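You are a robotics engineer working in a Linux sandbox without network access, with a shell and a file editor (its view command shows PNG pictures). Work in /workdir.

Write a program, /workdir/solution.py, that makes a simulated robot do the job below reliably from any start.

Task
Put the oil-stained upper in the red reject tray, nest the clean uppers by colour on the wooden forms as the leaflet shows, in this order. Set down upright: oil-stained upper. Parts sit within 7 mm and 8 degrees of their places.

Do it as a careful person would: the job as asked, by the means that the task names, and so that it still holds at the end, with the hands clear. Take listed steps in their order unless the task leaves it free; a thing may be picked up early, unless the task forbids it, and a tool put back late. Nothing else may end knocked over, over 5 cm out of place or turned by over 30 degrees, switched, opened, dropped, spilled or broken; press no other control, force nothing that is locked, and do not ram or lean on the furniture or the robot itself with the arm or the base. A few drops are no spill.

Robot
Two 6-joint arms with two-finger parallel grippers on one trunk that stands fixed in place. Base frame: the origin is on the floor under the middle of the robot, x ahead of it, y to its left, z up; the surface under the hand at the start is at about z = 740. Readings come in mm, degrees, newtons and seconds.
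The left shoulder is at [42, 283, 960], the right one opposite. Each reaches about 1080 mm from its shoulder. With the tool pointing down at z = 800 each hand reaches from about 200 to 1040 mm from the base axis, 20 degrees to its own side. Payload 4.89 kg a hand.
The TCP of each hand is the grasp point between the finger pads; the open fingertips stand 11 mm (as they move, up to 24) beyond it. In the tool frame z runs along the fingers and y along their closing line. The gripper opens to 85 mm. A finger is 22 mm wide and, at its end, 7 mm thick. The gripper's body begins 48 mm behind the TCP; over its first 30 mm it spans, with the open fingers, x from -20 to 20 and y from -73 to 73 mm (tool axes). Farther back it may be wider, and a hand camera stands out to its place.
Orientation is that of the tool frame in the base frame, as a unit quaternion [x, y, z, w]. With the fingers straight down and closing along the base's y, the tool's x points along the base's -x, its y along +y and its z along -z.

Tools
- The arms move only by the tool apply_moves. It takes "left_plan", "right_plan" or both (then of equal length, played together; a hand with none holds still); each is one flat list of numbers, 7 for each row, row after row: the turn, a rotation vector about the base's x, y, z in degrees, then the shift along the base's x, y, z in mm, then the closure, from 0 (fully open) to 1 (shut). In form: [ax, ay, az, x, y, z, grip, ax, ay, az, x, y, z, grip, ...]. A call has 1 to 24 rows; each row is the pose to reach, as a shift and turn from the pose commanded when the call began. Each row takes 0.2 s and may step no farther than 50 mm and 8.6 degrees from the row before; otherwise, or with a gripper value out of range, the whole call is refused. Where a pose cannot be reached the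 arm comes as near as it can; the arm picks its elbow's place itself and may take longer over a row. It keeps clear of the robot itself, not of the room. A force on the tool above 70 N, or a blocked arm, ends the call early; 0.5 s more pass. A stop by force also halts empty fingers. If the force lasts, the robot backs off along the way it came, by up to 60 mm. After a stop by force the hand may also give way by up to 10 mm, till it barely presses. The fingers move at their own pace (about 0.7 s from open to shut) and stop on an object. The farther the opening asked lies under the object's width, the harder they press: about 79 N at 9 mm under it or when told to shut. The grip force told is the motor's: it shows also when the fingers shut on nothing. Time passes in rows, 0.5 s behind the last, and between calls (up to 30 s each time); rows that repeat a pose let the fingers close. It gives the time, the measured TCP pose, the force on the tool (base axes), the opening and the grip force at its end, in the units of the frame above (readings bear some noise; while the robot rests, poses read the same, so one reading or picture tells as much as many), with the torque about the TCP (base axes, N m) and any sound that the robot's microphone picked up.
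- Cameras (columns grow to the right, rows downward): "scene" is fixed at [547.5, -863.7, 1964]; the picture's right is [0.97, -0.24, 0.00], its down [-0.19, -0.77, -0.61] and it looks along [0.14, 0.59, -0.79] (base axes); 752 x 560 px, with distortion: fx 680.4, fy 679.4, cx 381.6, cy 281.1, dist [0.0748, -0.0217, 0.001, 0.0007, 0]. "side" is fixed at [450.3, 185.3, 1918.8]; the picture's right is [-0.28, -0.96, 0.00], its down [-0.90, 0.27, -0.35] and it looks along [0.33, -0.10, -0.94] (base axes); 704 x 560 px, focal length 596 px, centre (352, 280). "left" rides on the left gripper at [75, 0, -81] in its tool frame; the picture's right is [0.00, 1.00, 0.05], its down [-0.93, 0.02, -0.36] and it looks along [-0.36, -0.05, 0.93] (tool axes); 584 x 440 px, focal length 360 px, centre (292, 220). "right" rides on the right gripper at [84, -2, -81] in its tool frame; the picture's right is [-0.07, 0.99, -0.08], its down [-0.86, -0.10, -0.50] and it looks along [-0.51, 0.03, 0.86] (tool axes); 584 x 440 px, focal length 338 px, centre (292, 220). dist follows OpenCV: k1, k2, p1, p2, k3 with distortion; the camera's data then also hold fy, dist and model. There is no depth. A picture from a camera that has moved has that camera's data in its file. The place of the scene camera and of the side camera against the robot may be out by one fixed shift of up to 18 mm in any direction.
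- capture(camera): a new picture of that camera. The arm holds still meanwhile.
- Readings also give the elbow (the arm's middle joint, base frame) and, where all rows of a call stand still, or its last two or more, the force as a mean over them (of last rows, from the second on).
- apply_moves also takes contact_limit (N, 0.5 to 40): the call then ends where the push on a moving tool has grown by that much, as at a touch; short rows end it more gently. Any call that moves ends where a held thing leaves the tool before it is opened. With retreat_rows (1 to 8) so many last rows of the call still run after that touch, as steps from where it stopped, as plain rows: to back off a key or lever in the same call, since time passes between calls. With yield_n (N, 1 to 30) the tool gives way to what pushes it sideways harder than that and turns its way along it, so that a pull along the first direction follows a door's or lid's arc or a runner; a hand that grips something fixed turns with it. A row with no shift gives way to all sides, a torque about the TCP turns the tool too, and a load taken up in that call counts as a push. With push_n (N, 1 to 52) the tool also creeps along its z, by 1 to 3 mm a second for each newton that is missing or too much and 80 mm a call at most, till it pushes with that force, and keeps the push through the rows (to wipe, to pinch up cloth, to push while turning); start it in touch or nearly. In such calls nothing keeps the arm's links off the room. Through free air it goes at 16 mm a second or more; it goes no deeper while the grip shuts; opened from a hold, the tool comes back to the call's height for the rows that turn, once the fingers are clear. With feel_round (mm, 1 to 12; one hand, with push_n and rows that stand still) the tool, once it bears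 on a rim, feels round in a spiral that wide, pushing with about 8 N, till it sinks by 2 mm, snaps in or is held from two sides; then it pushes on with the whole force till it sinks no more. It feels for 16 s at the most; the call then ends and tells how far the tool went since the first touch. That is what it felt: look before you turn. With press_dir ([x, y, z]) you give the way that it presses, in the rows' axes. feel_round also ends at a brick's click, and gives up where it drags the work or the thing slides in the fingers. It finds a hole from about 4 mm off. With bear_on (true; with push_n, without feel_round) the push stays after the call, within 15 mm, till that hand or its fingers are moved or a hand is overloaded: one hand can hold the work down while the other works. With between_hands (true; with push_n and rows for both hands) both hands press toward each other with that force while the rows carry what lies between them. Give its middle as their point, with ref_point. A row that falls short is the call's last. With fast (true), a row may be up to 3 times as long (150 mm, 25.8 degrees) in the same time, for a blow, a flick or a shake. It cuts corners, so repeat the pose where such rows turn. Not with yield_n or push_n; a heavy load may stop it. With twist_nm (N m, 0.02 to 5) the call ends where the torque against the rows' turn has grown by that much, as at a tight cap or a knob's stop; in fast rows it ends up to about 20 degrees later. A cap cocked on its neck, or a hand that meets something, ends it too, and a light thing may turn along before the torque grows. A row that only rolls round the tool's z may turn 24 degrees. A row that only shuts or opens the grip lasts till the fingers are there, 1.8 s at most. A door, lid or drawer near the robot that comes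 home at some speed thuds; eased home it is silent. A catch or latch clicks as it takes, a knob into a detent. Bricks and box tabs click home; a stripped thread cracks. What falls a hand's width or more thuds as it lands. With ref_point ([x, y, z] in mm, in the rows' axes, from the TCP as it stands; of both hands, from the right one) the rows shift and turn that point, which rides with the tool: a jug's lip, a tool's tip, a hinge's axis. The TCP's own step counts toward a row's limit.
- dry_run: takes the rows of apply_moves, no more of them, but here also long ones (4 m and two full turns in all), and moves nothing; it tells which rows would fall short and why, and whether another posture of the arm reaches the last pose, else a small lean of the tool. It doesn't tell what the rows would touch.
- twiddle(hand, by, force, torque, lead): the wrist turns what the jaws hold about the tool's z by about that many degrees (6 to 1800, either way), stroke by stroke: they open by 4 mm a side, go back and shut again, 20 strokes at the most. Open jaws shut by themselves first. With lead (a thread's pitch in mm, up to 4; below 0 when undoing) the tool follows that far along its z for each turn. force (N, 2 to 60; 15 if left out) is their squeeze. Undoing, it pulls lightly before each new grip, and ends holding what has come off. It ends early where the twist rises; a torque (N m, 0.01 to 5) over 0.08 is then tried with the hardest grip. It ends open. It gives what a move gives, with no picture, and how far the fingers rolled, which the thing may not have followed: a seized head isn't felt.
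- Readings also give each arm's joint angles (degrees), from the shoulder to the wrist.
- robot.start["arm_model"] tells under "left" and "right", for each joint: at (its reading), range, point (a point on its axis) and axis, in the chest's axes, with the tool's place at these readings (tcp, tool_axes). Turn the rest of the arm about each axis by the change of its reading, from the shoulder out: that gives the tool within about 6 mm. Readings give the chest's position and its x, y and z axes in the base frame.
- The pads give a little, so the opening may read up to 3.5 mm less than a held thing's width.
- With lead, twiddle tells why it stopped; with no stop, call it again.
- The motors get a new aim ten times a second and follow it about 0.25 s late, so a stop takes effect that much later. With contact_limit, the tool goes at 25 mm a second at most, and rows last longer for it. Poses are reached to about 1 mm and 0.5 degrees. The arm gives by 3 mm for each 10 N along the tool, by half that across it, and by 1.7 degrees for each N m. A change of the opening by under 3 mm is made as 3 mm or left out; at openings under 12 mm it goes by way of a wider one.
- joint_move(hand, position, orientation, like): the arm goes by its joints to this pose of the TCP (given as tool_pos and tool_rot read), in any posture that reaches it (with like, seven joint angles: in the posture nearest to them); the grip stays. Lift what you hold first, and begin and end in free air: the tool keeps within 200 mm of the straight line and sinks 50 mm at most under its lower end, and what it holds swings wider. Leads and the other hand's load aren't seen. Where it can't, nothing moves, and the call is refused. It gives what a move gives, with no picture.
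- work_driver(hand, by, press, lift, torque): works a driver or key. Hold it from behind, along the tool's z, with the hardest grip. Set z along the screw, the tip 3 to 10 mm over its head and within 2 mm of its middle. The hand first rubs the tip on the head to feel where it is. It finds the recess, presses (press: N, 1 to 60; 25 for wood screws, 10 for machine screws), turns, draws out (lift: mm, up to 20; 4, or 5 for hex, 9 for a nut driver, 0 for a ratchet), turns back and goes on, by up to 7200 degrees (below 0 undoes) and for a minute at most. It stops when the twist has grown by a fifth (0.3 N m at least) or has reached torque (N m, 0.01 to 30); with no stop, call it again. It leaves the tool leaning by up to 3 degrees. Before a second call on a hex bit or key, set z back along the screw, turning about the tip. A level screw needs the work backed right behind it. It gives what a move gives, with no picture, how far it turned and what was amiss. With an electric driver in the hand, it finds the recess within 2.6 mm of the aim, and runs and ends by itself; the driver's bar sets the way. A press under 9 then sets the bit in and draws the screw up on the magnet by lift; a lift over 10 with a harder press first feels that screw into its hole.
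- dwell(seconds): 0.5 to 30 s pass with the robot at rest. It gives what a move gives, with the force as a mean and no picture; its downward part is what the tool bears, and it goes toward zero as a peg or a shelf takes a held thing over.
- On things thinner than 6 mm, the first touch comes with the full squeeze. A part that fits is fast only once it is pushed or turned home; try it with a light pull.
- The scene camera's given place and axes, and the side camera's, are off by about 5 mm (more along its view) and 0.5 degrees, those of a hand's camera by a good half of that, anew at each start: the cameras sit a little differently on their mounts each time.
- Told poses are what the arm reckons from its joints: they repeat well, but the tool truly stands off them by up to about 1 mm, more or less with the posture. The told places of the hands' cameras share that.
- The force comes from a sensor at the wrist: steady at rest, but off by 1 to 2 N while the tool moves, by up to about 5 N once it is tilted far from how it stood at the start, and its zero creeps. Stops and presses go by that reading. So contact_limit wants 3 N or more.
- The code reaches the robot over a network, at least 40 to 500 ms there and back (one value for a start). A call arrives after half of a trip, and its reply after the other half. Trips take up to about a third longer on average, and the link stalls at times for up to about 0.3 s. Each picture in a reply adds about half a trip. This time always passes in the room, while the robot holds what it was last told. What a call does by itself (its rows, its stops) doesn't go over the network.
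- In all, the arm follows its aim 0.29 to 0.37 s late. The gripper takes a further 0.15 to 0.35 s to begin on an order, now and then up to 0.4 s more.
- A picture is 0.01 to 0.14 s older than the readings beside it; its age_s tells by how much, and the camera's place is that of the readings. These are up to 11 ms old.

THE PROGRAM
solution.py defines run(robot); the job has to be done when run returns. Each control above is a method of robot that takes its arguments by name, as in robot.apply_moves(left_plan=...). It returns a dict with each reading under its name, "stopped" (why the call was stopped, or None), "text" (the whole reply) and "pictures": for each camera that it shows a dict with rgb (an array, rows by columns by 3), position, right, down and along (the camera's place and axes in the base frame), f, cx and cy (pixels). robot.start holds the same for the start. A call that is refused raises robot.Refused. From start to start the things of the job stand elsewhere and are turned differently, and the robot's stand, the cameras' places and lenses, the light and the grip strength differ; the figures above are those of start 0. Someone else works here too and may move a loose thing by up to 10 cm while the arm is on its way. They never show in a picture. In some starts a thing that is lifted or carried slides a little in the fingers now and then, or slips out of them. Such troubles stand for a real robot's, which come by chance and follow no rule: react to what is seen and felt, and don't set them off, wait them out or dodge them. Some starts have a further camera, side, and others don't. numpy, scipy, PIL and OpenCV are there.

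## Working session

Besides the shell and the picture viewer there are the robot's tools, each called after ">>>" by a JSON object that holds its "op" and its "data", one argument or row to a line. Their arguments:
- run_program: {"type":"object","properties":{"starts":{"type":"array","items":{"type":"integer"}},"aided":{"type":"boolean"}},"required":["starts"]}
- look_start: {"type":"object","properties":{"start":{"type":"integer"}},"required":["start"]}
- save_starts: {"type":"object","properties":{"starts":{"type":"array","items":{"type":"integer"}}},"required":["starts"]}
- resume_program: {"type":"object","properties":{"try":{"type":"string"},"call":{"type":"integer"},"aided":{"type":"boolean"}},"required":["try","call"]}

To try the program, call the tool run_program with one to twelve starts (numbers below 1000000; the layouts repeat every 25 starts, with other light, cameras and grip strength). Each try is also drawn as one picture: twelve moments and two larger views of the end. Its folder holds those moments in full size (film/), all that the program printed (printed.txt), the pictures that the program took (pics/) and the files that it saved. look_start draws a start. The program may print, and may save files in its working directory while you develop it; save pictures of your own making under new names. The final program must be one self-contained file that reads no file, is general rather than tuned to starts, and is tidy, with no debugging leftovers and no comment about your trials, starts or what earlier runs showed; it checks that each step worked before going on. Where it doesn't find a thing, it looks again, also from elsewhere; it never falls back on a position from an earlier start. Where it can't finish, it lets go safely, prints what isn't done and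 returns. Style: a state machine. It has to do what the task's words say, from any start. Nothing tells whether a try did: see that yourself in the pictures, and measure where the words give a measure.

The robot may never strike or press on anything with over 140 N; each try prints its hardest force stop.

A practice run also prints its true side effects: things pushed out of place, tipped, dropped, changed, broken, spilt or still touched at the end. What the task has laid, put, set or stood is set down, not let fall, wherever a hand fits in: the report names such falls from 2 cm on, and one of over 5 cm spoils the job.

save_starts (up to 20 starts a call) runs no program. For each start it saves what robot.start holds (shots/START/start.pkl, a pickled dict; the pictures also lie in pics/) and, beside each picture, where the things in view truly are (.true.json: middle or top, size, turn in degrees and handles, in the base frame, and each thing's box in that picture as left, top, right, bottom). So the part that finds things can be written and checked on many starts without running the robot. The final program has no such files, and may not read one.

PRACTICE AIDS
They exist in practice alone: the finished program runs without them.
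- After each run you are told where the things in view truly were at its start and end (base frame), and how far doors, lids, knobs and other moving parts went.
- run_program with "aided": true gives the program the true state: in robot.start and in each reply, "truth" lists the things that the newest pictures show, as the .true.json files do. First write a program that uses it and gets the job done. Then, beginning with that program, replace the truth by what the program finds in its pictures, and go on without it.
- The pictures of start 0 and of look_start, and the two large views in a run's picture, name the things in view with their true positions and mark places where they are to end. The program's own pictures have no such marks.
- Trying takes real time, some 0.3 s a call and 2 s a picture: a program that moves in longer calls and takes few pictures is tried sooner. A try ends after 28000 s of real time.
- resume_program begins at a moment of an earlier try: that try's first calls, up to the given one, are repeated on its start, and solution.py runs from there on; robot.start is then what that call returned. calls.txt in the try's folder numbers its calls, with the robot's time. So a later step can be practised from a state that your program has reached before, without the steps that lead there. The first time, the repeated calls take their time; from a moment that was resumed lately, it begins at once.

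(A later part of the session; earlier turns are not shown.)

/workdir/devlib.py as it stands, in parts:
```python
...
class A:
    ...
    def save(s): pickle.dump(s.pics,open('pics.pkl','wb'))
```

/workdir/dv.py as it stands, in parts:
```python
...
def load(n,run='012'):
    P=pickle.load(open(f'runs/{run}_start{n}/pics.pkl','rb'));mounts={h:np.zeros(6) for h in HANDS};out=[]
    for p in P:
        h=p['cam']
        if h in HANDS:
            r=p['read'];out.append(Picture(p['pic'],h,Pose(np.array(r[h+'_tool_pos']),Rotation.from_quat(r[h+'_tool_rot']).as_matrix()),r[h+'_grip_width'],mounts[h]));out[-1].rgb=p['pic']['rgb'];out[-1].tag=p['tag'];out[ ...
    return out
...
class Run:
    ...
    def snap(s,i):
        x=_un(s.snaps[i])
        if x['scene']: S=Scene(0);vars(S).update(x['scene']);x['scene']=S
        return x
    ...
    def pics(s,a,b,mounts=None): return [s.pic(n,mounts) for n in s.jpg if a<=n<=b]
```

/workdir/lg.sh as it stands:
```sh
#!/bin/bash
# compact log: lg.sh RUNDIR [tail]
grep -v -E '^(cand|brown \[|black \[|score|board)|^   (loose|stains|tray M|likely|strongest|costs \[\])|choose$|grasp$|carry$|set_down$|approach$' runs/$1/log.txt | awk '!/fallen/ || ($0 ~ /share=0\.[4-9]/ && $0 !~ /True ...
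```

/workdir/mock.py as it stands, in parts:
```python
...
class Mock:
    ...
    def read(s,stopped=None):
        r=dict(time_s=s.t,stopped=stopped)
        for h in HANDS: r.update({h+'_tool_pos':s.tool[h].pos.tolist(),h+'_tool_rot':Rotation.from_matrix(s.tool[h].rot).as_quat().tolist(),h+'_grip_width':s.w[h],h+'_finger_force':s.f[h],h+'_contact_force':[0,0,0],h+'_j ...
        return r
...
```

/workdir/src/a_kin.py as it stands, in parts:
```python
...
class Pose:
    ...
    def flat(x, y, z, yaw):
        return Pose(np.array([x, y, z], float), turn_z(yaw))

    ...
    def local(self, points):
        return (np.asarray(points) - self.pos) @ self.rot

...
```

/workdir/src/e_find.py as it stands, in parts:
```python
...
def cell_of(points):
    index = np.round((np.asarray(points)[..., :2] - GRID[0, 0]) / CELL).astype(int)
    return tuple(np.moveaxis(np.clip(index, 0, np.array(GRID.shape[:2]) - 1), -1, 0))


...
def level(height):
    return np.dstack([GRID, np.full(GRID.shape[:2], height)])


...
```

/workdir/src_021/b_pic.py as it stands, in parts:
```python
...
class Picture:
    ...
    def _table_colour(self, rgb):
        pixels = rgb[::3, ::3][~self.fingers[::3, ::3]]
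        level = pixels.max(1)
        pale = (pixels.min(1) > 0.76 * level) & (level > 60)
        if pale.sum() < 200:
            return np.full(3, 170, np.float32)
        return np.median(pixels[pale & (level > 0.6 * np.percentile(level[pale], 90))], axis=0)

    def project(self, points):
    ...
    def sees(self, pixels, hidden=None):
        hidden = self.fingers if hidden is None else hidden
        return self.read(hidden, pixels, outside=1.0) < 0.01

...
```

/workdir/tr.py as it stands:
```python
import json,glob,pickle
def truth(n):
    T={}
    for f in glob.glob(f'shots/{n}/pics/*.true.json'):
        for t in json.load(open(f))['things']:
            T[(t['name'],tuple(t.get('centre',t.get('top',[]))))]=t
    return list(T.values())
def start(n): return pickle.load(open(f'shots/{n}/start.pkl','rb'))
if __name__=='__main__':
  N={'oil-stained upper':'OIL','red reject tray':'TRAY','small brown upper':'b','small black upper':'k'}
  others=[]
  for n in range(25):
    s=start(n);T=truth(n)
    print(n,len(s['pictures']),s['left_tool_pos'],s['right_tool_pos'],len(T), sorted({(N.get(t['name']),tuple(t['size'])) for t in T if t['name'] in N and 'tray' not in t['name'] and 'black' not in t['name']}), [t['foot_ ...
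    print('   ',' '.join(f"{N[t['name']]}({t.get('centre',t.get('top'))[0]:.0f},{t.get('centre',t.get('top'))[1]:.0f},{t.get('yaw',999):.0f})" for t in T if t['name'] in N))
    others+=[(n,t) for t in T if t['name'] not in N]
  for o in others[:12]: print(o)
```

```bash
cd /workdir && cat xb.py; ./lg.sh 026_start343 60; cat gs.py; cat cl.py; cat mock.py
```

```text
def run(robot):
    A=Arms(robot);h='right';table=734.2;SC=1.0173
    def truth(near):
        T=robot.capture(camera=h)['truth'];T=[t for t in T if 'upper' in t['name']]
        return min(T,key=lambda t:np.linalg.norm(np.array(t['centre'])-near)) if T else None
    near=np.array([497,-197,782.])
    for tab,facing,lean in ((0,2,0),(1,2,0),(0,2,-30),(0,2,-45),(1,3,45),(1,3,60),(0,3,30),(0,0,30),(0,0,-30),(1,0,45),(1,0,60),(0,1,-45)):
        t=truth(near);U=Thing('brown',Pose.flat(*t['centre'][:2],table,t['yaw']),SC);near=np.array(t['centre'])
        G=list(tab_pinches([lean]))[4*tab+facing];g=G.on(U);U=U.pose
        way=solve_joints(h,g) is not None and find_way(h,A.tool(h),g.raised(55),None)
        if not way: print(tab,facing,lean,'no way');continue
        A.follow(h,way);A.open_to(h,G.opening)
        ok=A.go(h,g,contact_limit=5);A.squeeze(h,G.width)
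        t1=truth(near)
        print(tab,facing,lean,ok,'width',A.opening(h),A.reading[h+'_finger_force'],A.reading[h+'_contact_force'],'pinched',U.local(t1['centre']).round(1),wrap(t1['yaw']-U.yaw),t1['tilt'])
        ok=A.go(h,g.raised(40));ok=A.follow(h,rows_between(g.raised(40),g.shifted((60,-100,40)))+rows_between(g.shifted((60,-100,40)),g.raised(40)))
        t1=truth(near+40*UP)
        print('   carried',ok,A.opening(h),(U.local(t1['centre'])-40*UP).round(1),wrap(t1['yaw']-U.yaw),t1['tilt'])
        A.go(h,g.raised(-3),contact_limit=5);A.open_to(h,G.opening);A.go(h,g.raised(100))
 plan brown [ 495. -175. 734.] -32 0 right 180 (0, 0, '') -> brown [ 782. -130. 758.] -9 2
 sighted 0.95/120 [0.1 1. 0. ] -0.3
 sighted 0.91/126 [0.1 0.4 0. ] -0.1
 width 49.6 52.4
 #403 stopped: stopped in row 1 (right hand): the held thing left the tool; the commanded pose is now the measured one
 SETBACK An upper slipped out of the fingers [ 496. -174. 801.]
 777.3 #405 search_nearby
 costs [1.6 1. 1.2 1. ]
 plan brown [ 494. -172. 734.] -30 0 right 180 (0, 0, '') -> brown [ 782. -130. 758.] -9 2
 sighted 0.95/120 [0.3 1. 0. ] -0.3
 sighted 0.92/125 [0.2 0.2 0. ] -0.1
 width 49.3 41.6
 slid 19.0
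 #423 stopped: stopped in row 3 (right hand): the held thing left the tool; the commanded pose is now the measured one
 slid 88.8
 SETBACK An upper slipped out of the fingers [ 495. -171. 839.]
 820.2 #429 search_nearby
 costs [1.6 1. 1.2 1. ]
 plan brown [ 493. -170. 734.] -28 0 right 180 (0, 0, '') -> brown [ 782. -130. 758.] -9 2
 sighted 0.93/120 [-0. 0.8 0. ] -0.1
 sighted 0.92/125 [0.3 0. 0. ] -0.0
 width 49.6 51.8
 #444 stopped: stopped in row 1 (right hand): the held thing left the tool; the commanded pose is now the measured one
 slid 18.3
 SETBACK The upper could not be brought to its place [ 782. -130. 758.]
 #446 stopped: stopped in row 1 (right hand): the held thing left the tool; the commanded pose is now the measured one
 slid 90.2
 SETBACK An upper slipped out of the fingers [ 493. -169. 790.]
 862.4 #452 search_nearby
 873.1 #460 search_nearby
 top black 0.94/155 0.41
 top brown 0.96/163 0.37
 costs [1.6 1. 1.2 1. ]
 plan brown [ 487. -169. 734.] -20 0 right 180 (0, 0, '') -> brown [ 782. -130. 758.] -9 2
 sighted 0.97/120 [0.2 0.9 0. ] -0.4
 sighted 0.92/125 [0.1 0.4 0. ] -0.1
 width 49.6 51.5
 #474 stopped: stopped in row 1 (right hand): the held thing left the tool; the commanded pose is now the measured one
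 slid 18.3
 SETBACK The upper could not be brought to its place [ 782. -130. 758.]
 #476 stopped: stopped in row 1 (right hand): the held thing left the tool; the commanded pose is now the measured one
 slid 89.0
 SETBACK An upper slipped out of the fingers [ 488. -168. 789.]
 908.1 #482 search_nearby
 919.2 #490 search_nearby
 top black 0.87/151 0.25
 top brown 0.96/165 0.37
 costs [1.6 1. 1.2 1. ]
 plan brown [ 483. -165. 734.] -18 0 right 180 (0, 0, '') -> brown [ 782. -130. 758.] -9 2
 sighted 0.93/121 [0.3 0.6 0. ] -0.3
 sighted 0.92/124 [0.1 0.3 0. ] -0.0
 width 49.6 51.2
 #504 stopped: stopped in row 1 (right hand): the held thing left the tool; the commanded pose is now the measured one
 slid 19.0
 SETBACK The upper could not be brought to its place [ 782. -130. 758.]
 #506 stopped: stopped in row 1 (right hand): the held thing left the tool; the commanded pose is now the measured one
 slid 91.4
 SETBACK An upper slipped out of the fingers [ 483. -164. 790.]
 954.7 #512 finish
real 901 s, cpu 59 s, calls 514, pictures 154
import glob,re,collections,sys,numpy as np
rows=[]
for d in sorted(glob.glob('runs/%s*'%sys.argv[1])):
    L=open(d+'/log.txt').read()
    for blk in L.split('   plan ')[1:]:
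        m=re.match(r"(\w+) \[.*?\] (-?\d+) (\d+) (\w+) (-?\d+) \((-?\d+), (\d+)",blk)
        w=re.search(r'width ([\d.]+) ([\d.]+)',blk)
        if not m or not w or 'INJECT' in blk or int(m[3])>20: continue
        s=re.search(r'seen Match.*?\) \[(.*?)\] \[(.*?)\]',blk);sl=re.findall(r'slid ([\d.]+)',blk)
        lost='slipped' in blk; early=lost and float(re.search(r'fingers \[.* (\d+)\.\]',blk)[1])<835
        h=int(m[5]);sk=(h+90)%180-90
        rows.append((m[1]=='tray',sk,abs(int(m[6])),int(m[7]),float(w[2]),lost,early,bool(sl) and not lost,float(s[2].split()[2]) if s else np.nan,d[5:]))
G=collections.defaultdict(list)
for r in rows: G[r[0],r[1],r[2]>=45].append(r)
for k in sorted(G):
    g=G[k];y=np.array([r[8] for r in g]);y=y[~np.isnan(y)]
    print('reject' if k[0] else 'clean ','skew',k[1],'steep' if k[2] else '     ','n',len(g),'lost',sum(r[5] for r in g),'early',[r[9] for r in g if r[6]][:3],'slid',sum(r[7] for r in g),'yaw',y.round() if len(y)<22 else (y.mean().round(1),y.std().round(1),y.min(),y.max()))
for lo,hi in((0,30),(30,45),(45,60),(60,200)):
    g=[r for r in rows if lo<=r[4]<hi];print(lo,hi,len(g),'lost',sum(r[5] for r in g),'slid',sum(r[7] for r in g))
from dv import *
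import sys
R=Run(sys.argv[1]);h=sys.argv[2]
for n in range(int(sys.argv[3]),int(sys.argv[4])+1):
    name,kw,r=R.calls[n]
    if name=='capture': print(n,'capture',kw['camera']);continue
    pl=kw.get(h+'_plan');print(n,name[:5],pl and (len(pl)//7,round((1-pl[-1])*85.3,1)),np.round(r[h+'_tool_pos']),r[h+'_grip_width'],r[h+'_finger_force'],r[h+'_contact_force'],(r['stopped'] or '')[:70],[l for l in r['text'].splitlines() if 'sound' in l.lower() or 'heard' in l.lower()])
"""A crude stand-in robot: kinematic arms, flat-shaded things. For exercising rare code paths."""
import sys,runpy,numpy as np,cv2,os,pickle
import dv
from dv import Pose,Thing,Rotation,HANDS,turn,turn_z,UP
class Mock:
    class Refused(Exception): pass
    def __init__(s,run,hook=None):
        R=dv.Run(run);s.S=R.snap(0)['scene'];s.hook=hook or (lambda *a:None);s.t=0;s.held={}
        s.tool={h:R.tool(0,h) for h in HANDS};s.w={h:85.2 for h in HANDS};s.f={h:0 for h in HANDS}
        P=R.pics(0,30);s.cam={p.hand:(p.tool.inverse()@p.told,p.focal[0]) for p in P}
        s.start=s.read()
    def read(s,stopped=None):
        r=dict(time_s=s.t,stopped=stopped)
        for h in HANDS: r.update({h+'_tool_pos':s.tool[h].pos.tolist(),h+'_tool_rot':Rotation.from_matrix(s.tool[h].rot).as_quat().tolist(),h+'_grip_width':s.w[h],h+'_finger_force':s.f[h],h+'_contact_force':[0,0,0],h+'_joint angles':[0]*7})
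        return r
    def capture(s,camera):
        c,f=s.cam[camera];c=s.tool[camera]@c
        d=dict(rgb=np.full((440,584,3),170,np.uint8),position=c.pos,right=c.rot[:,0],down=c.rot[:,1],along=c.rot[:,2],f=f,cx=292,cy=220)
        p=dv.Picture(d,camera,s.tool[camera],s.w[camera],np.zeros(6));im=d['rgb'];S=s.S
        for sl,F in ((68,(142,45,-45,-125,-160)),(190,(142,45,-45,-140))):
            for y in F: im[p.silhouette([S.leaflet.apply([(sl+a)*dv.LEAFLET_SLOPE+(0,y+b,0) for a in(-22,22) for b in(-20,20)])])>0]=(60,45,20)
        C=dict(black=(25,25,25),brown=(130,90,30),reject=(130,90,30),tray=(160,45,50),board=(170,130,60),form=(170,120,70))
        for t in sorted(S.things(),key=lambda t:(t.kind not in('board','tray'),-np.linalg.norm(t.middle-c.pos)-3*(t.kind=='form'))):
            if t.kind in('brown','reject'): im[t.silhouette(p)>0]=200;im[t.silhouette(p,dv.OUTLINES[t.kind])>0]=C[t.kind]
            else: im[t.silhouette(p)>0]=C[t.kind]
            if t.kind=='board': im[t.silhouette(p,dv.OUTLINES['board'])>0]=30;im[p.silhouette([S.forms['black'].place(dv.box_corners((-84,-72),(-30,30),(0,)))])>0]=190
            if t.kind=='reject' and t.pose.local(c.pos)@(.7,0,.7)>60: im[p.silhouette([t.place(dv.upper_skin(np.array([18,40])[:,None],np.array([-25,0,25])).reshape(-1,3))])>0]=(58,52,50)
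        im[p.fingers]=40
        return dict(pictures={camera:d},stopped=None)
    def joint_move(s,hand,position,orientation,like):
        s.tool[hand]=Pose(np.array(position),Rotation.from_quat(orientation).as_matrix());return s.read()
    def apply_moves(s,contact_limit=None,**kw):
        (k,rows),=kw.items();h=k[:-5];rows=np.reshape(rows,(-1,7));base=s.tool[h];assert len(rows)<=24;S=s.S
        for r in rows:
            new=Pose(base.pos+r[3:6],Rotation.from_rotvec(r[:3],degrees=True).as_matrix()@base.rot)
            assert new.is_near(s.tool[h],50,8.6);s.tool[h]=new;s.t+=.2;ask=85.3*(1-r[6])
            if h in s.held:
                u,rel,w=s.held[h];u.pose=new@rel
                if ask>w: del s.held[h]
                elif contact_limit:
                    below=[o.pose.pos[2]+(0 if o.kind=='form' else 4 if o.kind=='tray' else 11.3*o.scale) for o in S.things([u]) if np.hypot(*(o.pose.pos-u.pose.pos)[:2])<30 and o.kind!='board']
                    if (u.pose.pos[2] if u.pose.tilt<20 else u.place(dv.LOAD_POINTS)[:,2].min())<max(below+[S.table])+.8: return s.read('touch as much as was asked')
            elif ask<60:
                near=[u for u in S.uppers() if np.linalg.norm(u.neck-new.pos)<18]
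                if near: u=max(near,key=lambda u:u.neck[2]);s.held[h]=(u,new.inverse()@u.pose,48.)
            s.w[h],s.f[h]=(s.held[h][2],35) if h in s.held else (ask,0)
            why=s.hook(s,h)
            if why: s.w[h],s.f[h]=(s.held[h][2],35) if h in s.held else (ask,0);return s.read(why)
        return s.read()
def play(run,hook):
    m=Mock(run,hook);d=f'/tmp/mock{os.getpid()}';os.makedirs(d,exist_ok=True);os.chdir(d)
    try: runpy.run_path('/workdir/solution.py')['run'](m)
    finally: os.chdir('/workdir');print(d+'/log.txt')
    return m
if __name__=='__main__': play(int(sys.argv[1]),None)
```

```bash
cd /workdir && ./lg.sh 026_start339 40; ls runs | tail -30; ls runs/026_start343 | head
```

```text
 plan tray [883. 299. 744.] 145 0 left -30 (-45, 0, '') -> tray [ 530. -459. 748.] 177 0
 sighted 0.93/123 [-0.6 -0.1 0. ] -0.4
 sighted 0.93/82 [-0.3 -0.2 0. ] 0.1
 width 52.7 22.3
 #199 stopped: stopped in row 1 (left hand): the held thing left the tool; the commanded pose is now the measured one
 slid 30.0
 SETBACK The upper could not be brought to its place [ 530. -459. 748.]
 #202 stopped: stopped in row 1 (left hand): the held thing left the tool; the commanded pose is now the measured one
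 slid 74.5
 SETBACK An upper slipped out of the fingers [893. 279. 811.]
 371.4 #208 search_nearby
 381.3 #216 search_nearby
 costs [7.4]
 plan tray [875. 312. 744.] 135 0 left -30 (-45, 0, '') -> tray [ 530. -459. 748.] 177 0
 sighted 0.90/125 [-0.3 0.1 0. ] -0.2
 sighted 0.95/81 [-0. -0.5 0. ] 0.1
 width 53.0 22.8
 #232 stopped: stopped in row 1 (left hand): the held thing left the tool; the commanded pose is now the measured one
 slid 30.7
 SETBACK The upper could not be brought to its place [ 530. -459. 748.]
 #235 stopped: stopped in row 1 (left hand): the held thing left the tool; the commanded pose is now the measured one
 slid 74.5
 SETBACK An upper slipped out of the fingers [880. 292. 811.]
 428.7 #241 search_nearby
 438.5 #249 search_nearby
 costs [5.1]
 plan tray [870. 329. 744.] 124 0 left 150 (-30, 0, '') -> tray [ 530. -459. 748.] -3 0
 sighted 0.93/166 [ 0.5 -0.2 0. ] -0.2
 sighted 0.95/144 [-0.4 0.2 0. ] 0.0
 width 52.7 23.2
 slid 8.8
 481.4 #269 sight_tray
 tray under the load 1.0/94 [ 0.6 -0.1 0. ] [ 0. -0. 0.1]
 touch [0.2 0.2 1.3] [0.5, 0.0, 0.1] 49.0
 488.8 #273 verify
 seen 0.81/212 [-5. -3. -0.] [-0.6 0.5 -7.6]
 misfit 0.96
 SETBACK The upper sits off its place None
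 495.8 #277 finish
real 459 s, cpu 30 s, calls 280, pictures 90
023_start305
023_start306
023_start307
023_start308
023_start309
024_start325
024_start326
024_start327
024_start328
024_start329
024_start330
024_start331
024_start332
024_start333
024_start334
024_start335
024_start336
025_start329
025_start332
025_start333
025_start336
026_start337
026_start338
026_start339
026_start340
026_start341
026_start342
026_start343
027_start343
028_start343
calls.txt
film
film.png
log.txt
pics
printed.txt
rec.pkl
solution.py
```

```bash
cd /workdir && python cl.py runs/026_start343 right 398 405; python cl.py runs/026_start343 right 417 429; python cl.py runs/026_start339 left 194 206; grep -E "width|slid|plan" runs/026_start343/log.txt | head -40; cat runs/028_start343/printed.txt
```

```text
398 apply (14, 85.3) [ 464. -156.  863.] 85.1 0.1 [0.3, -0.1, 1.2]  []
399 capture right
400 apply (3, 85.3) [ 465. -156.  808.] 85.1 0.1 [0.0, -0.5, 0.3]  []
401 capture right
402 apply (3, 43.5) [ 466. -156.  808.] 49.6 52.4 [0.4, -0.9, 0.7]  []
403 apply (1, 43.5) [ 466. -156.  825.] 53.6 0.4 [-0.4, 0.2, -0.2] stopped in row 1 (right hand): the held thing left the tool; the comma []
404 apply (3, 85.3) [ 466. -156.  825.] 85.1 0.1 [-0.5, -0.4, 0.0]  []
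405 apply (2, 85.3) [ 465. -156.  881.] 85.1 0.1 [-0.4, -0.2, -0.5]  []
417 apply (3, 85.3) [ 463. -155.  808.] 85.1 0.1 [0.0, 0.4, 0.4]  []
418 capture right
419 apply (3, 43.5) [ 463. -155.  808.] 49.3 41.6 [0.1, 0.0, 0.5]  []
420 apply (1, 43.5) [ 464. -155.  826.] 45.6 18.5 [-0.1, -0.1, -0.9]  []
421 apply (3, 38.1) [ 463. -155.  828.] 41.3 25.8 [0.7, -0.2, 2.0]  []
422 apply (3, 33.8) [ 463. -155.  828.] 41.3 65.8 [-1.6, -1.4, 6.5]  []
423 apply (10, 33.8) [ 463. -154.  893.] 34.4 1.2 [0.3, 0.2, 0.0] stopped in row 3 (right hand): the held thing left the tool; the comma []
424 apply (3, 26.9) [ 463. -154.  893.] 26.9 0.0 [0.2, -0.5, -0.1]  []
425 apply (3, 19.4) [ 463. -154.  893.] 18.9 0.0 [-0.4, -0.5, -0.4]  []
426 apply (3, 11.4) [ 463. -154.  893.] 10.9 0.0 [0.0, -0.1, -0.5]  []
427 apply (3, 3.4) [ 463. -154.  893.] 4.0 0.0 [0.2, -0.4, -0.4]  []
428 apply (3, 85.3) [ 463. -154.  893.] 85.1 0.1 [0.1, -0.1, 0.0]  []
429 apply (2, 85.3) [ 463. -154.  949.] 85.1 0.2 [0.1, 0.1, -0.4]  []
194 apply (17, 85.3) [914. 276. 875.] 85.3 0.0 [1.8, 1.6, -1.5]  []
195 capture left
196 apply (3, 85.3) [914. 273. 819.] 85.3 0.1 [1.7, 1.5, -1.2]  []
197 capture left
198 apply (3, 43.5) [914. 273. 820.] 52.7 22.3 [2.5, 1.3, -0.1]  []
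199 apply (1, 43.5) [915. 273. 838.] 43.5 0.0 [1.5, 0.9, -1.8] stopped in row 1 (left hand): the held thing left the tool; the comman []
200 apply (3, 36.0) [915. 273. 838.] 40.1 15.2 [1.2, 1.0, -1.1]  []
201 apply (3, 32.6) [914. 273. 838.] 40.1 20.8 [1.9, 0.8, 0.8]  []
202 apply (1, 32.6) [914. 273. 856.] 30.9 0.0 [1.7, 1.2, -1.8] stopped in row 1 (left hand): the held thing left the tool; the comman []
203 apply (3, 23.4) [914. 273. 856.] 22.8 0.0 [1.6, 1.2, -1.9]  []
204 apply (3, 15.3) [914. 273. 856.] 15.0 0.0 [1.6, 1.1, -1.7]  []
205 apply (3, 7.5) [914. 273. 857.] 8.8 16.0 [1.6, 0.9, -0.4]  []
206 apply (3, 1.3) [914. 273. 857.] 8.8 16.4 [1.7, 0.9, -0.3]  []
   plan tray [ 523. -525.  734.] -27 0 right 0 (-15, 0, '') -> tray [ 651. -691.  738.] -14 0
   plan tray [ 579. -524.  734.] -29 0 right 165 (0, 0, '') -> tray [ 651. -691.  738.] 166 0
   width 51.2 67.7
   slid 16.0
   slid 90.7
   plan tray [ 674. -688.  739.] -167 2 right 180 (0, 0, '') -> None [ 654. -468.  734.] 45 0
   width 48.3 41.4
   plan tray [ 646. -466.  734.] 52 0 right 180 (0, 0, '') -> tray [ 651. -691.  738.] -14 0
   width 49.6 53.4
   slid 4.5
   plan tray [ 653. -688.  737.] -8 1 right 180 (0, 0, '') -> tray [ 651. -691.  738.] -14 0
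   width 49.9 53.1
   slid 4.5
   plan tray [ 652. -688.  738.] -8 1 right 180 (0, 0, '') -> tray [ 651. -691.  738.] -14 0
   width 49.6 53.7
   slid 3.8
   plan black [ 789. -380.  734.] 168 0 right 165 (0, 0, '') -> black [ 766. -246.  746.] -9 0
   width 50.9 67.0
   slid 92.6
   plan black [ 790. -381.  734.] 168 0 right 165 (0, 0, '') -> black [ 766. -246.  746.] -9 0
   width 49.9 53.0
   plan black [ 792. -382.  734.] 168 0 right 165 (0, 0, '') -> black [ 766. -246.  746.] -9 0
   width 50.4 67.3
   slid 8.8
   plan brown [777.  -1. 734.] 4 0 left 180 (-15, 0, '') -> brown [ 785. -131.  746.] -9 0
   width 49.9 53.7
   plan brown [764. -11. 734.] -2 0 right 180 (0, 0, '') -> brown [ 785. -131.  746.] -9 0
   width 49.6 50.4
   slid 17.1
   plan black [592.  -6. 734.] 65 0 right 165 (0, 0, '') -> black [ 763. -246.  758.] -9 2
   width 50.9 67.4
   slid 12.6
   plan brown [ 497. -197.  734.] -48 0 right 180 (0, 0, '') -> brown [ 782. -130.  758.] -9 2
   width 49.6 53.4
   plan brown [ 498. -195.  734.] -46 0 right 180 (0, 0, '') -> brown [ 782. -130.  758.] -9 2
   width 49.6 41.5
   slid 18.3
   slid 92.9
   plan brown [ 497. -191.  734.] -43 0 right 180 (0, 0, '') -> brown [ 782. -130.  758.] -9 2
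   width 49.6 52.2
0 2 0 True width 7.7 61.2 [0.5, 0.1, 0.6] pinched [ 0.   0.  47.8] 0.0 0
   carried True 7.7 [ 1.4  0.1 46.8] 4.0 1
1 2 0 True width 8.8 54.0 [-0.5, 0.3, 0.6] pinched [ 0.   0.  47.8] 0.0 0
   carried True 8.8 [ 0.   0.  46.8] 0.0 1
0 2 -30 True width 7.7 57.9 [0.4, 2.0, 1.7] pinched [-0.7 -0.7 47.8] 0.0 0
   carried True 7.7 [-0.  -1.4 48.8] 0.0 0
0 2 -45 True width 7.7 61.6 [0.9, 3.0, 3.1] pinched [ 0.   0.  47.8] 0.0 0
   carried True 7.7 [-0.7 -0.7 47.8] -1.0 0
1 3 45 True width 8.8 54.3 [-0.2, 3.0, 3.0] pinched [ 0.   0.  47.8] 0.0 0
   carried True 8.8 [ 0.7  0.7 48.8] 0.0 1
1 3 60 True width 8.8 49.3 [0.5, 4.5, 3.5] pinched [-0.7  0.7 47.8] 0.0 0
   carried True 8.8 [ 0.7  0.7 48.8] 0.0 0
0 3 30 True width 7.7 61.5 [0.1, 1.8, 2.1] pinched [ 0.7 -0.7 47.8] 0.0 0
   carried True 7.7 [-0.  -1.4 47.8] -1.0 1
0 0 30 True width 1.9 62.2 [-0.3, 0.8, 1.4] pinched [ 1.4 -0.  47.8] -2.0 0
   carried True 1.9 [ 0.7  0.7 46.8] -2.0 1
0 0 -30 True width 1.9 62.3 [0.3, 0.7, 1.5] pinched [ 1.4  0.  47.8] -2.0 0
   carried True 1.9 [ 0.7 -0.7 48.8] -2.0 1
1 0 45 no way
1 0 60 no way
0 1 -45 no way
```

```bash
cd /workdir && cat mont.py && cat > w.py <<'E'
from dv import *
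ims=[]
for s in ['026_start341','026_start338','026_start340','026_start343','024_start325','024_start330']:
    R=Run('runs/'+s);x=R.snap(0);S=x['scene'];P=R.pics(0,x['n'])
    pts=level(S.table);acc=[]
    for p in P:
        px=p.project(pts);c=p.read(p.colour,px);c[~p.sees(px)]=np.nan;acc.append(c)
    m=np.nanmedian(acc,0);im=np.clip(np.nan_to_num(m)*170,0,255).astype(np.uint8)
    im[(S.edge_distance>0)&(S.edge_distance<7)]=(255,0,255)
    im[cell_of(S.clutter)]=im[cell_of(S.clutter)]//2+np.array((0,0,120),np.uint8)
    ims.append(cv2.resize(im[::-1,::-1],None,fx=2,fy=2,interpolation=cv2.INTER_NEAREST))
    if '341' in s:
        for y in range(-880,-300,40): print(y,m[cell_of((500,y))],m[cell_of((800,y))])
Image.fromarray(np.vstack([np.hstack(ims[i:i+2]) for i in (0,2,4)])).save('sc/m.png')
E
python w.py 2>&1 | grep -v Warn
```

```text
import sys
from PIL import Image, ImageDraw
def mont(files,out,cols=2,scale=1.0,labels=None):
    ims=[Image.open(f).convert('RGB') if isinstance(f,str) else Image.fromarray(f) for f in files]
    w=int(max(i.width for i in ims)*scale);h=int(max(i.height for i in ims)*scale)
    rows=(len(ims)+cols-1)//cols
    M=Image.new('RGB',(w*cols,h*rows))
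    for k,i in enumerate(ims):
        i=i.resize((int(i.width*scale),int(i.height*scale)),Image.LANCZOS)
        if labels: ImageDraw.Draw(i).text((3,3),str(labels[k]),fill=(255,255,0))
        M.paste(i,((k%cols)*w,(k//cols)*h))
    M.save(out)
if __name__=='__main__':
    mont(sys.argv[4:],sys.argv[1],int(sys.argv[2]),float(sys.argv[3]),sys.argv[4:])
  m=np.nanmedian(acc,0);im=np.clip(np.nan_to_num(m)*170,0,255).astype(np.uint8)
-880 [0.96 1.   0.97] [0.79 0.93 0.84]
-840 [0.95 0.99 0.96] [1.03 0.85 0.66]
-800 [0.91 0.95 0.92] [0.88 0.94 0.87]
-760 [0.9  0.93 0.91] [0.95 0.88 0.63]
-720 [0.92 0.95 0.92] [1.38 0.77 0.45]
-680 [0.83 0.94 0.86] [1.05 0.63 0.3 ]
-640 [0.85 0.95 0.88] [1.11 0.68 0.33]
-600 [0.86 0.97 0.9 ] [1.21 0.65 0.32]
-560 [0.83 0.95 0.88] [0.86 0.47 0.23]
-520 [0.66 0.75 0.65] [0.79 0.46 0.23]
-480 [1.2  1.16 1.18] [0.79 0.71 0.73]
-440 [1.17 1.12 1.16] [0.89 0.33 0.29]
-400 [1.16 1.11 1.15] [0.93 0.39 0.34]
-360 [1.18 1.11 1.16] [0.91 0.37 0.32]
-320 [1.17 1.11 1.15] [0.59 0.2  0.16]
```

View /workdir/sc/m.png

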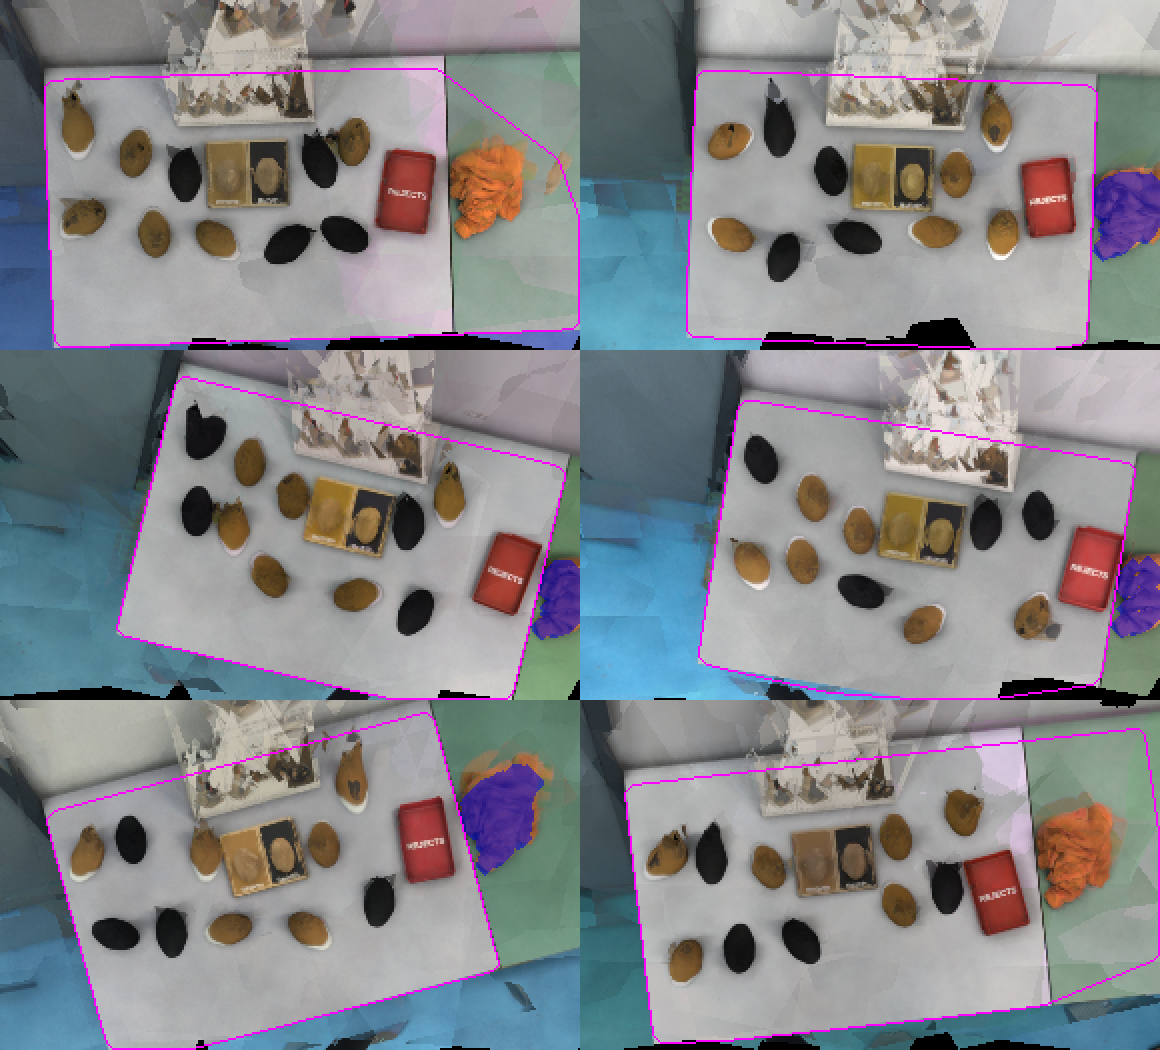

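```bash
cd /workdir && cat > w.py <<'E'
from dv import *
for s in ['026_start341','024_start330','024_start325']:
    R=Run('runs/'+s);x=R.snap(0);P=R.pics(0,x['n'])
    print(s)
    for p in P:
        c=p._table_colour(cv2.GaussianBlur(p.rgb.astype(np.float32),(0,0),.7));print('  ',p.hand,c.round(),(c/c[1]).round(3))
import json
for n in range(25):
    T={}
    for f in glob.glob(f'shots/{n}/pics/*.true.json'):
        J=json.load(open(f));J=J if isinstance(J,list) else J.get('things',J)
        for t in J: T[t['name']]=t
    if n==0: print(list(T))
    b=[t for k,t in T.items() if 'board' in k or 'form' in k][0];F=Pose.flat(*b['centre'][:2],0,(b['yaw']+45)%90-45)
    print(n,[(k[:8],F.local(t['centre'])[:2].round()) for k,t in T.items() if 'upper' not in k])
E
python w.py 2>&1 | grep -v Warn
```

```text
026_start341
   left [202. 208. 204.] [0.97 1.   0.98]
   left [178. 183. 178.] [0.98 1.   0.97]
   left [163. 168. 162.] [0.98 1.   0.97]
   left [200. 205. 199.] [0.98 1.   0.97]
   left [182. 186. 180.] [0.98 1.   0.97]
   left [176. 179. 172.] [0.98 1.   0.96]
   left [187. 191. 185.] [0.98 1.   0.97]
   right [157. 196. 178.] [0.8  1.   0.91]
   right [127. 153. 141.] [0.83 1.   0.92]
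   right [138. 146. 145.] [0.95 1.   1.  ]
   right [167. 175. 177.] [0.95 1.   1.01]
   right [192. 202. 207.] [0.95 1.   1.03]
   right [174. 182. 185.] [0.96 1.   1.02]
   right [167. 176. 181.] [0.95 1.   1.03]
024_start330
   left [203. 210. 213.] [0.97 1.   1.01]
   left [191. 197. 198.] [0.97 1.   1.01]
   left [186. 190. 190.] [0.98 1.   1.  ]
   left [220. 226. 228.] [0.97 1.   1.01]
   left [218. 224. 226.] [0.97 1.   1.01]
   left [179. 181. 180.] [0.99 1.   1.  ]
   left [192. 196. 197.] [0.98 1.   1.  ]
   right [149. 153. 136.] [0.97 1.   0.89]
   right [127. 146. 119.] [0.87 1.   0.82]
   right [150. 140. 137.] [1.07 1.   0.98]
   right [186. 176. 175.] [1.06 1.   1.  ]
   right [178. 169. 169.] [1.06 1.   1.  ]
   right [169. 160. 158.] [1.06 1.   0.99]
   right [193. 184. 184.] [1.05 1.   1.  ]
024_start325
   left [152. 162. 180.] [0.94 1.   1.11]
   left [138. 147. 162.] [0.94 1.   1.11]
   left [137. 146. 160.] [0.94 1.   1.09]
   left [160. 171. 190.] [0.93 1.   1.11]
   left [140. 149. 166.] [0.94 1.   1.11]
   left [138. 146. 159.] [0.95 1.   1.09]
   left [157. 167. 186.] [0.94 1.   1.12]
   right [177. 193. 202.] [0.91 1.   1.04]
   right [160. 174. 181.] [0.92 1.   1.04]
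   right [179. 196. 198.] [0.92 1.   1.01]
   right [182. 198. 204.] [0.92 1.   1.03]
   right [168. 183. 190.] [0.92 1.   1.04]
   right [164. 180. 183.] [0.91 1.   1.02]
   right [159. 174. 182.] [0.91 1.   1.04]
['oil-stained upper', 'red reject tray', 'small brown upper', 'small black upper']
Traceback (most recent call last):
  File "/workdir/w.py", line 14, in <module>
    b=[t for k,t in T.items() if 'board' in k or 'form' in k][0];F=Pose.flat(*b['centre'][:2],0,(b['yaw']+45)%90-45)
      ~~~~~~~~~~~~~~~~~~~~~~~~~~~~~~~~~~~~~~~~~~~~~~~~~~~~~~~^^^
IndexError: list index out of range
```

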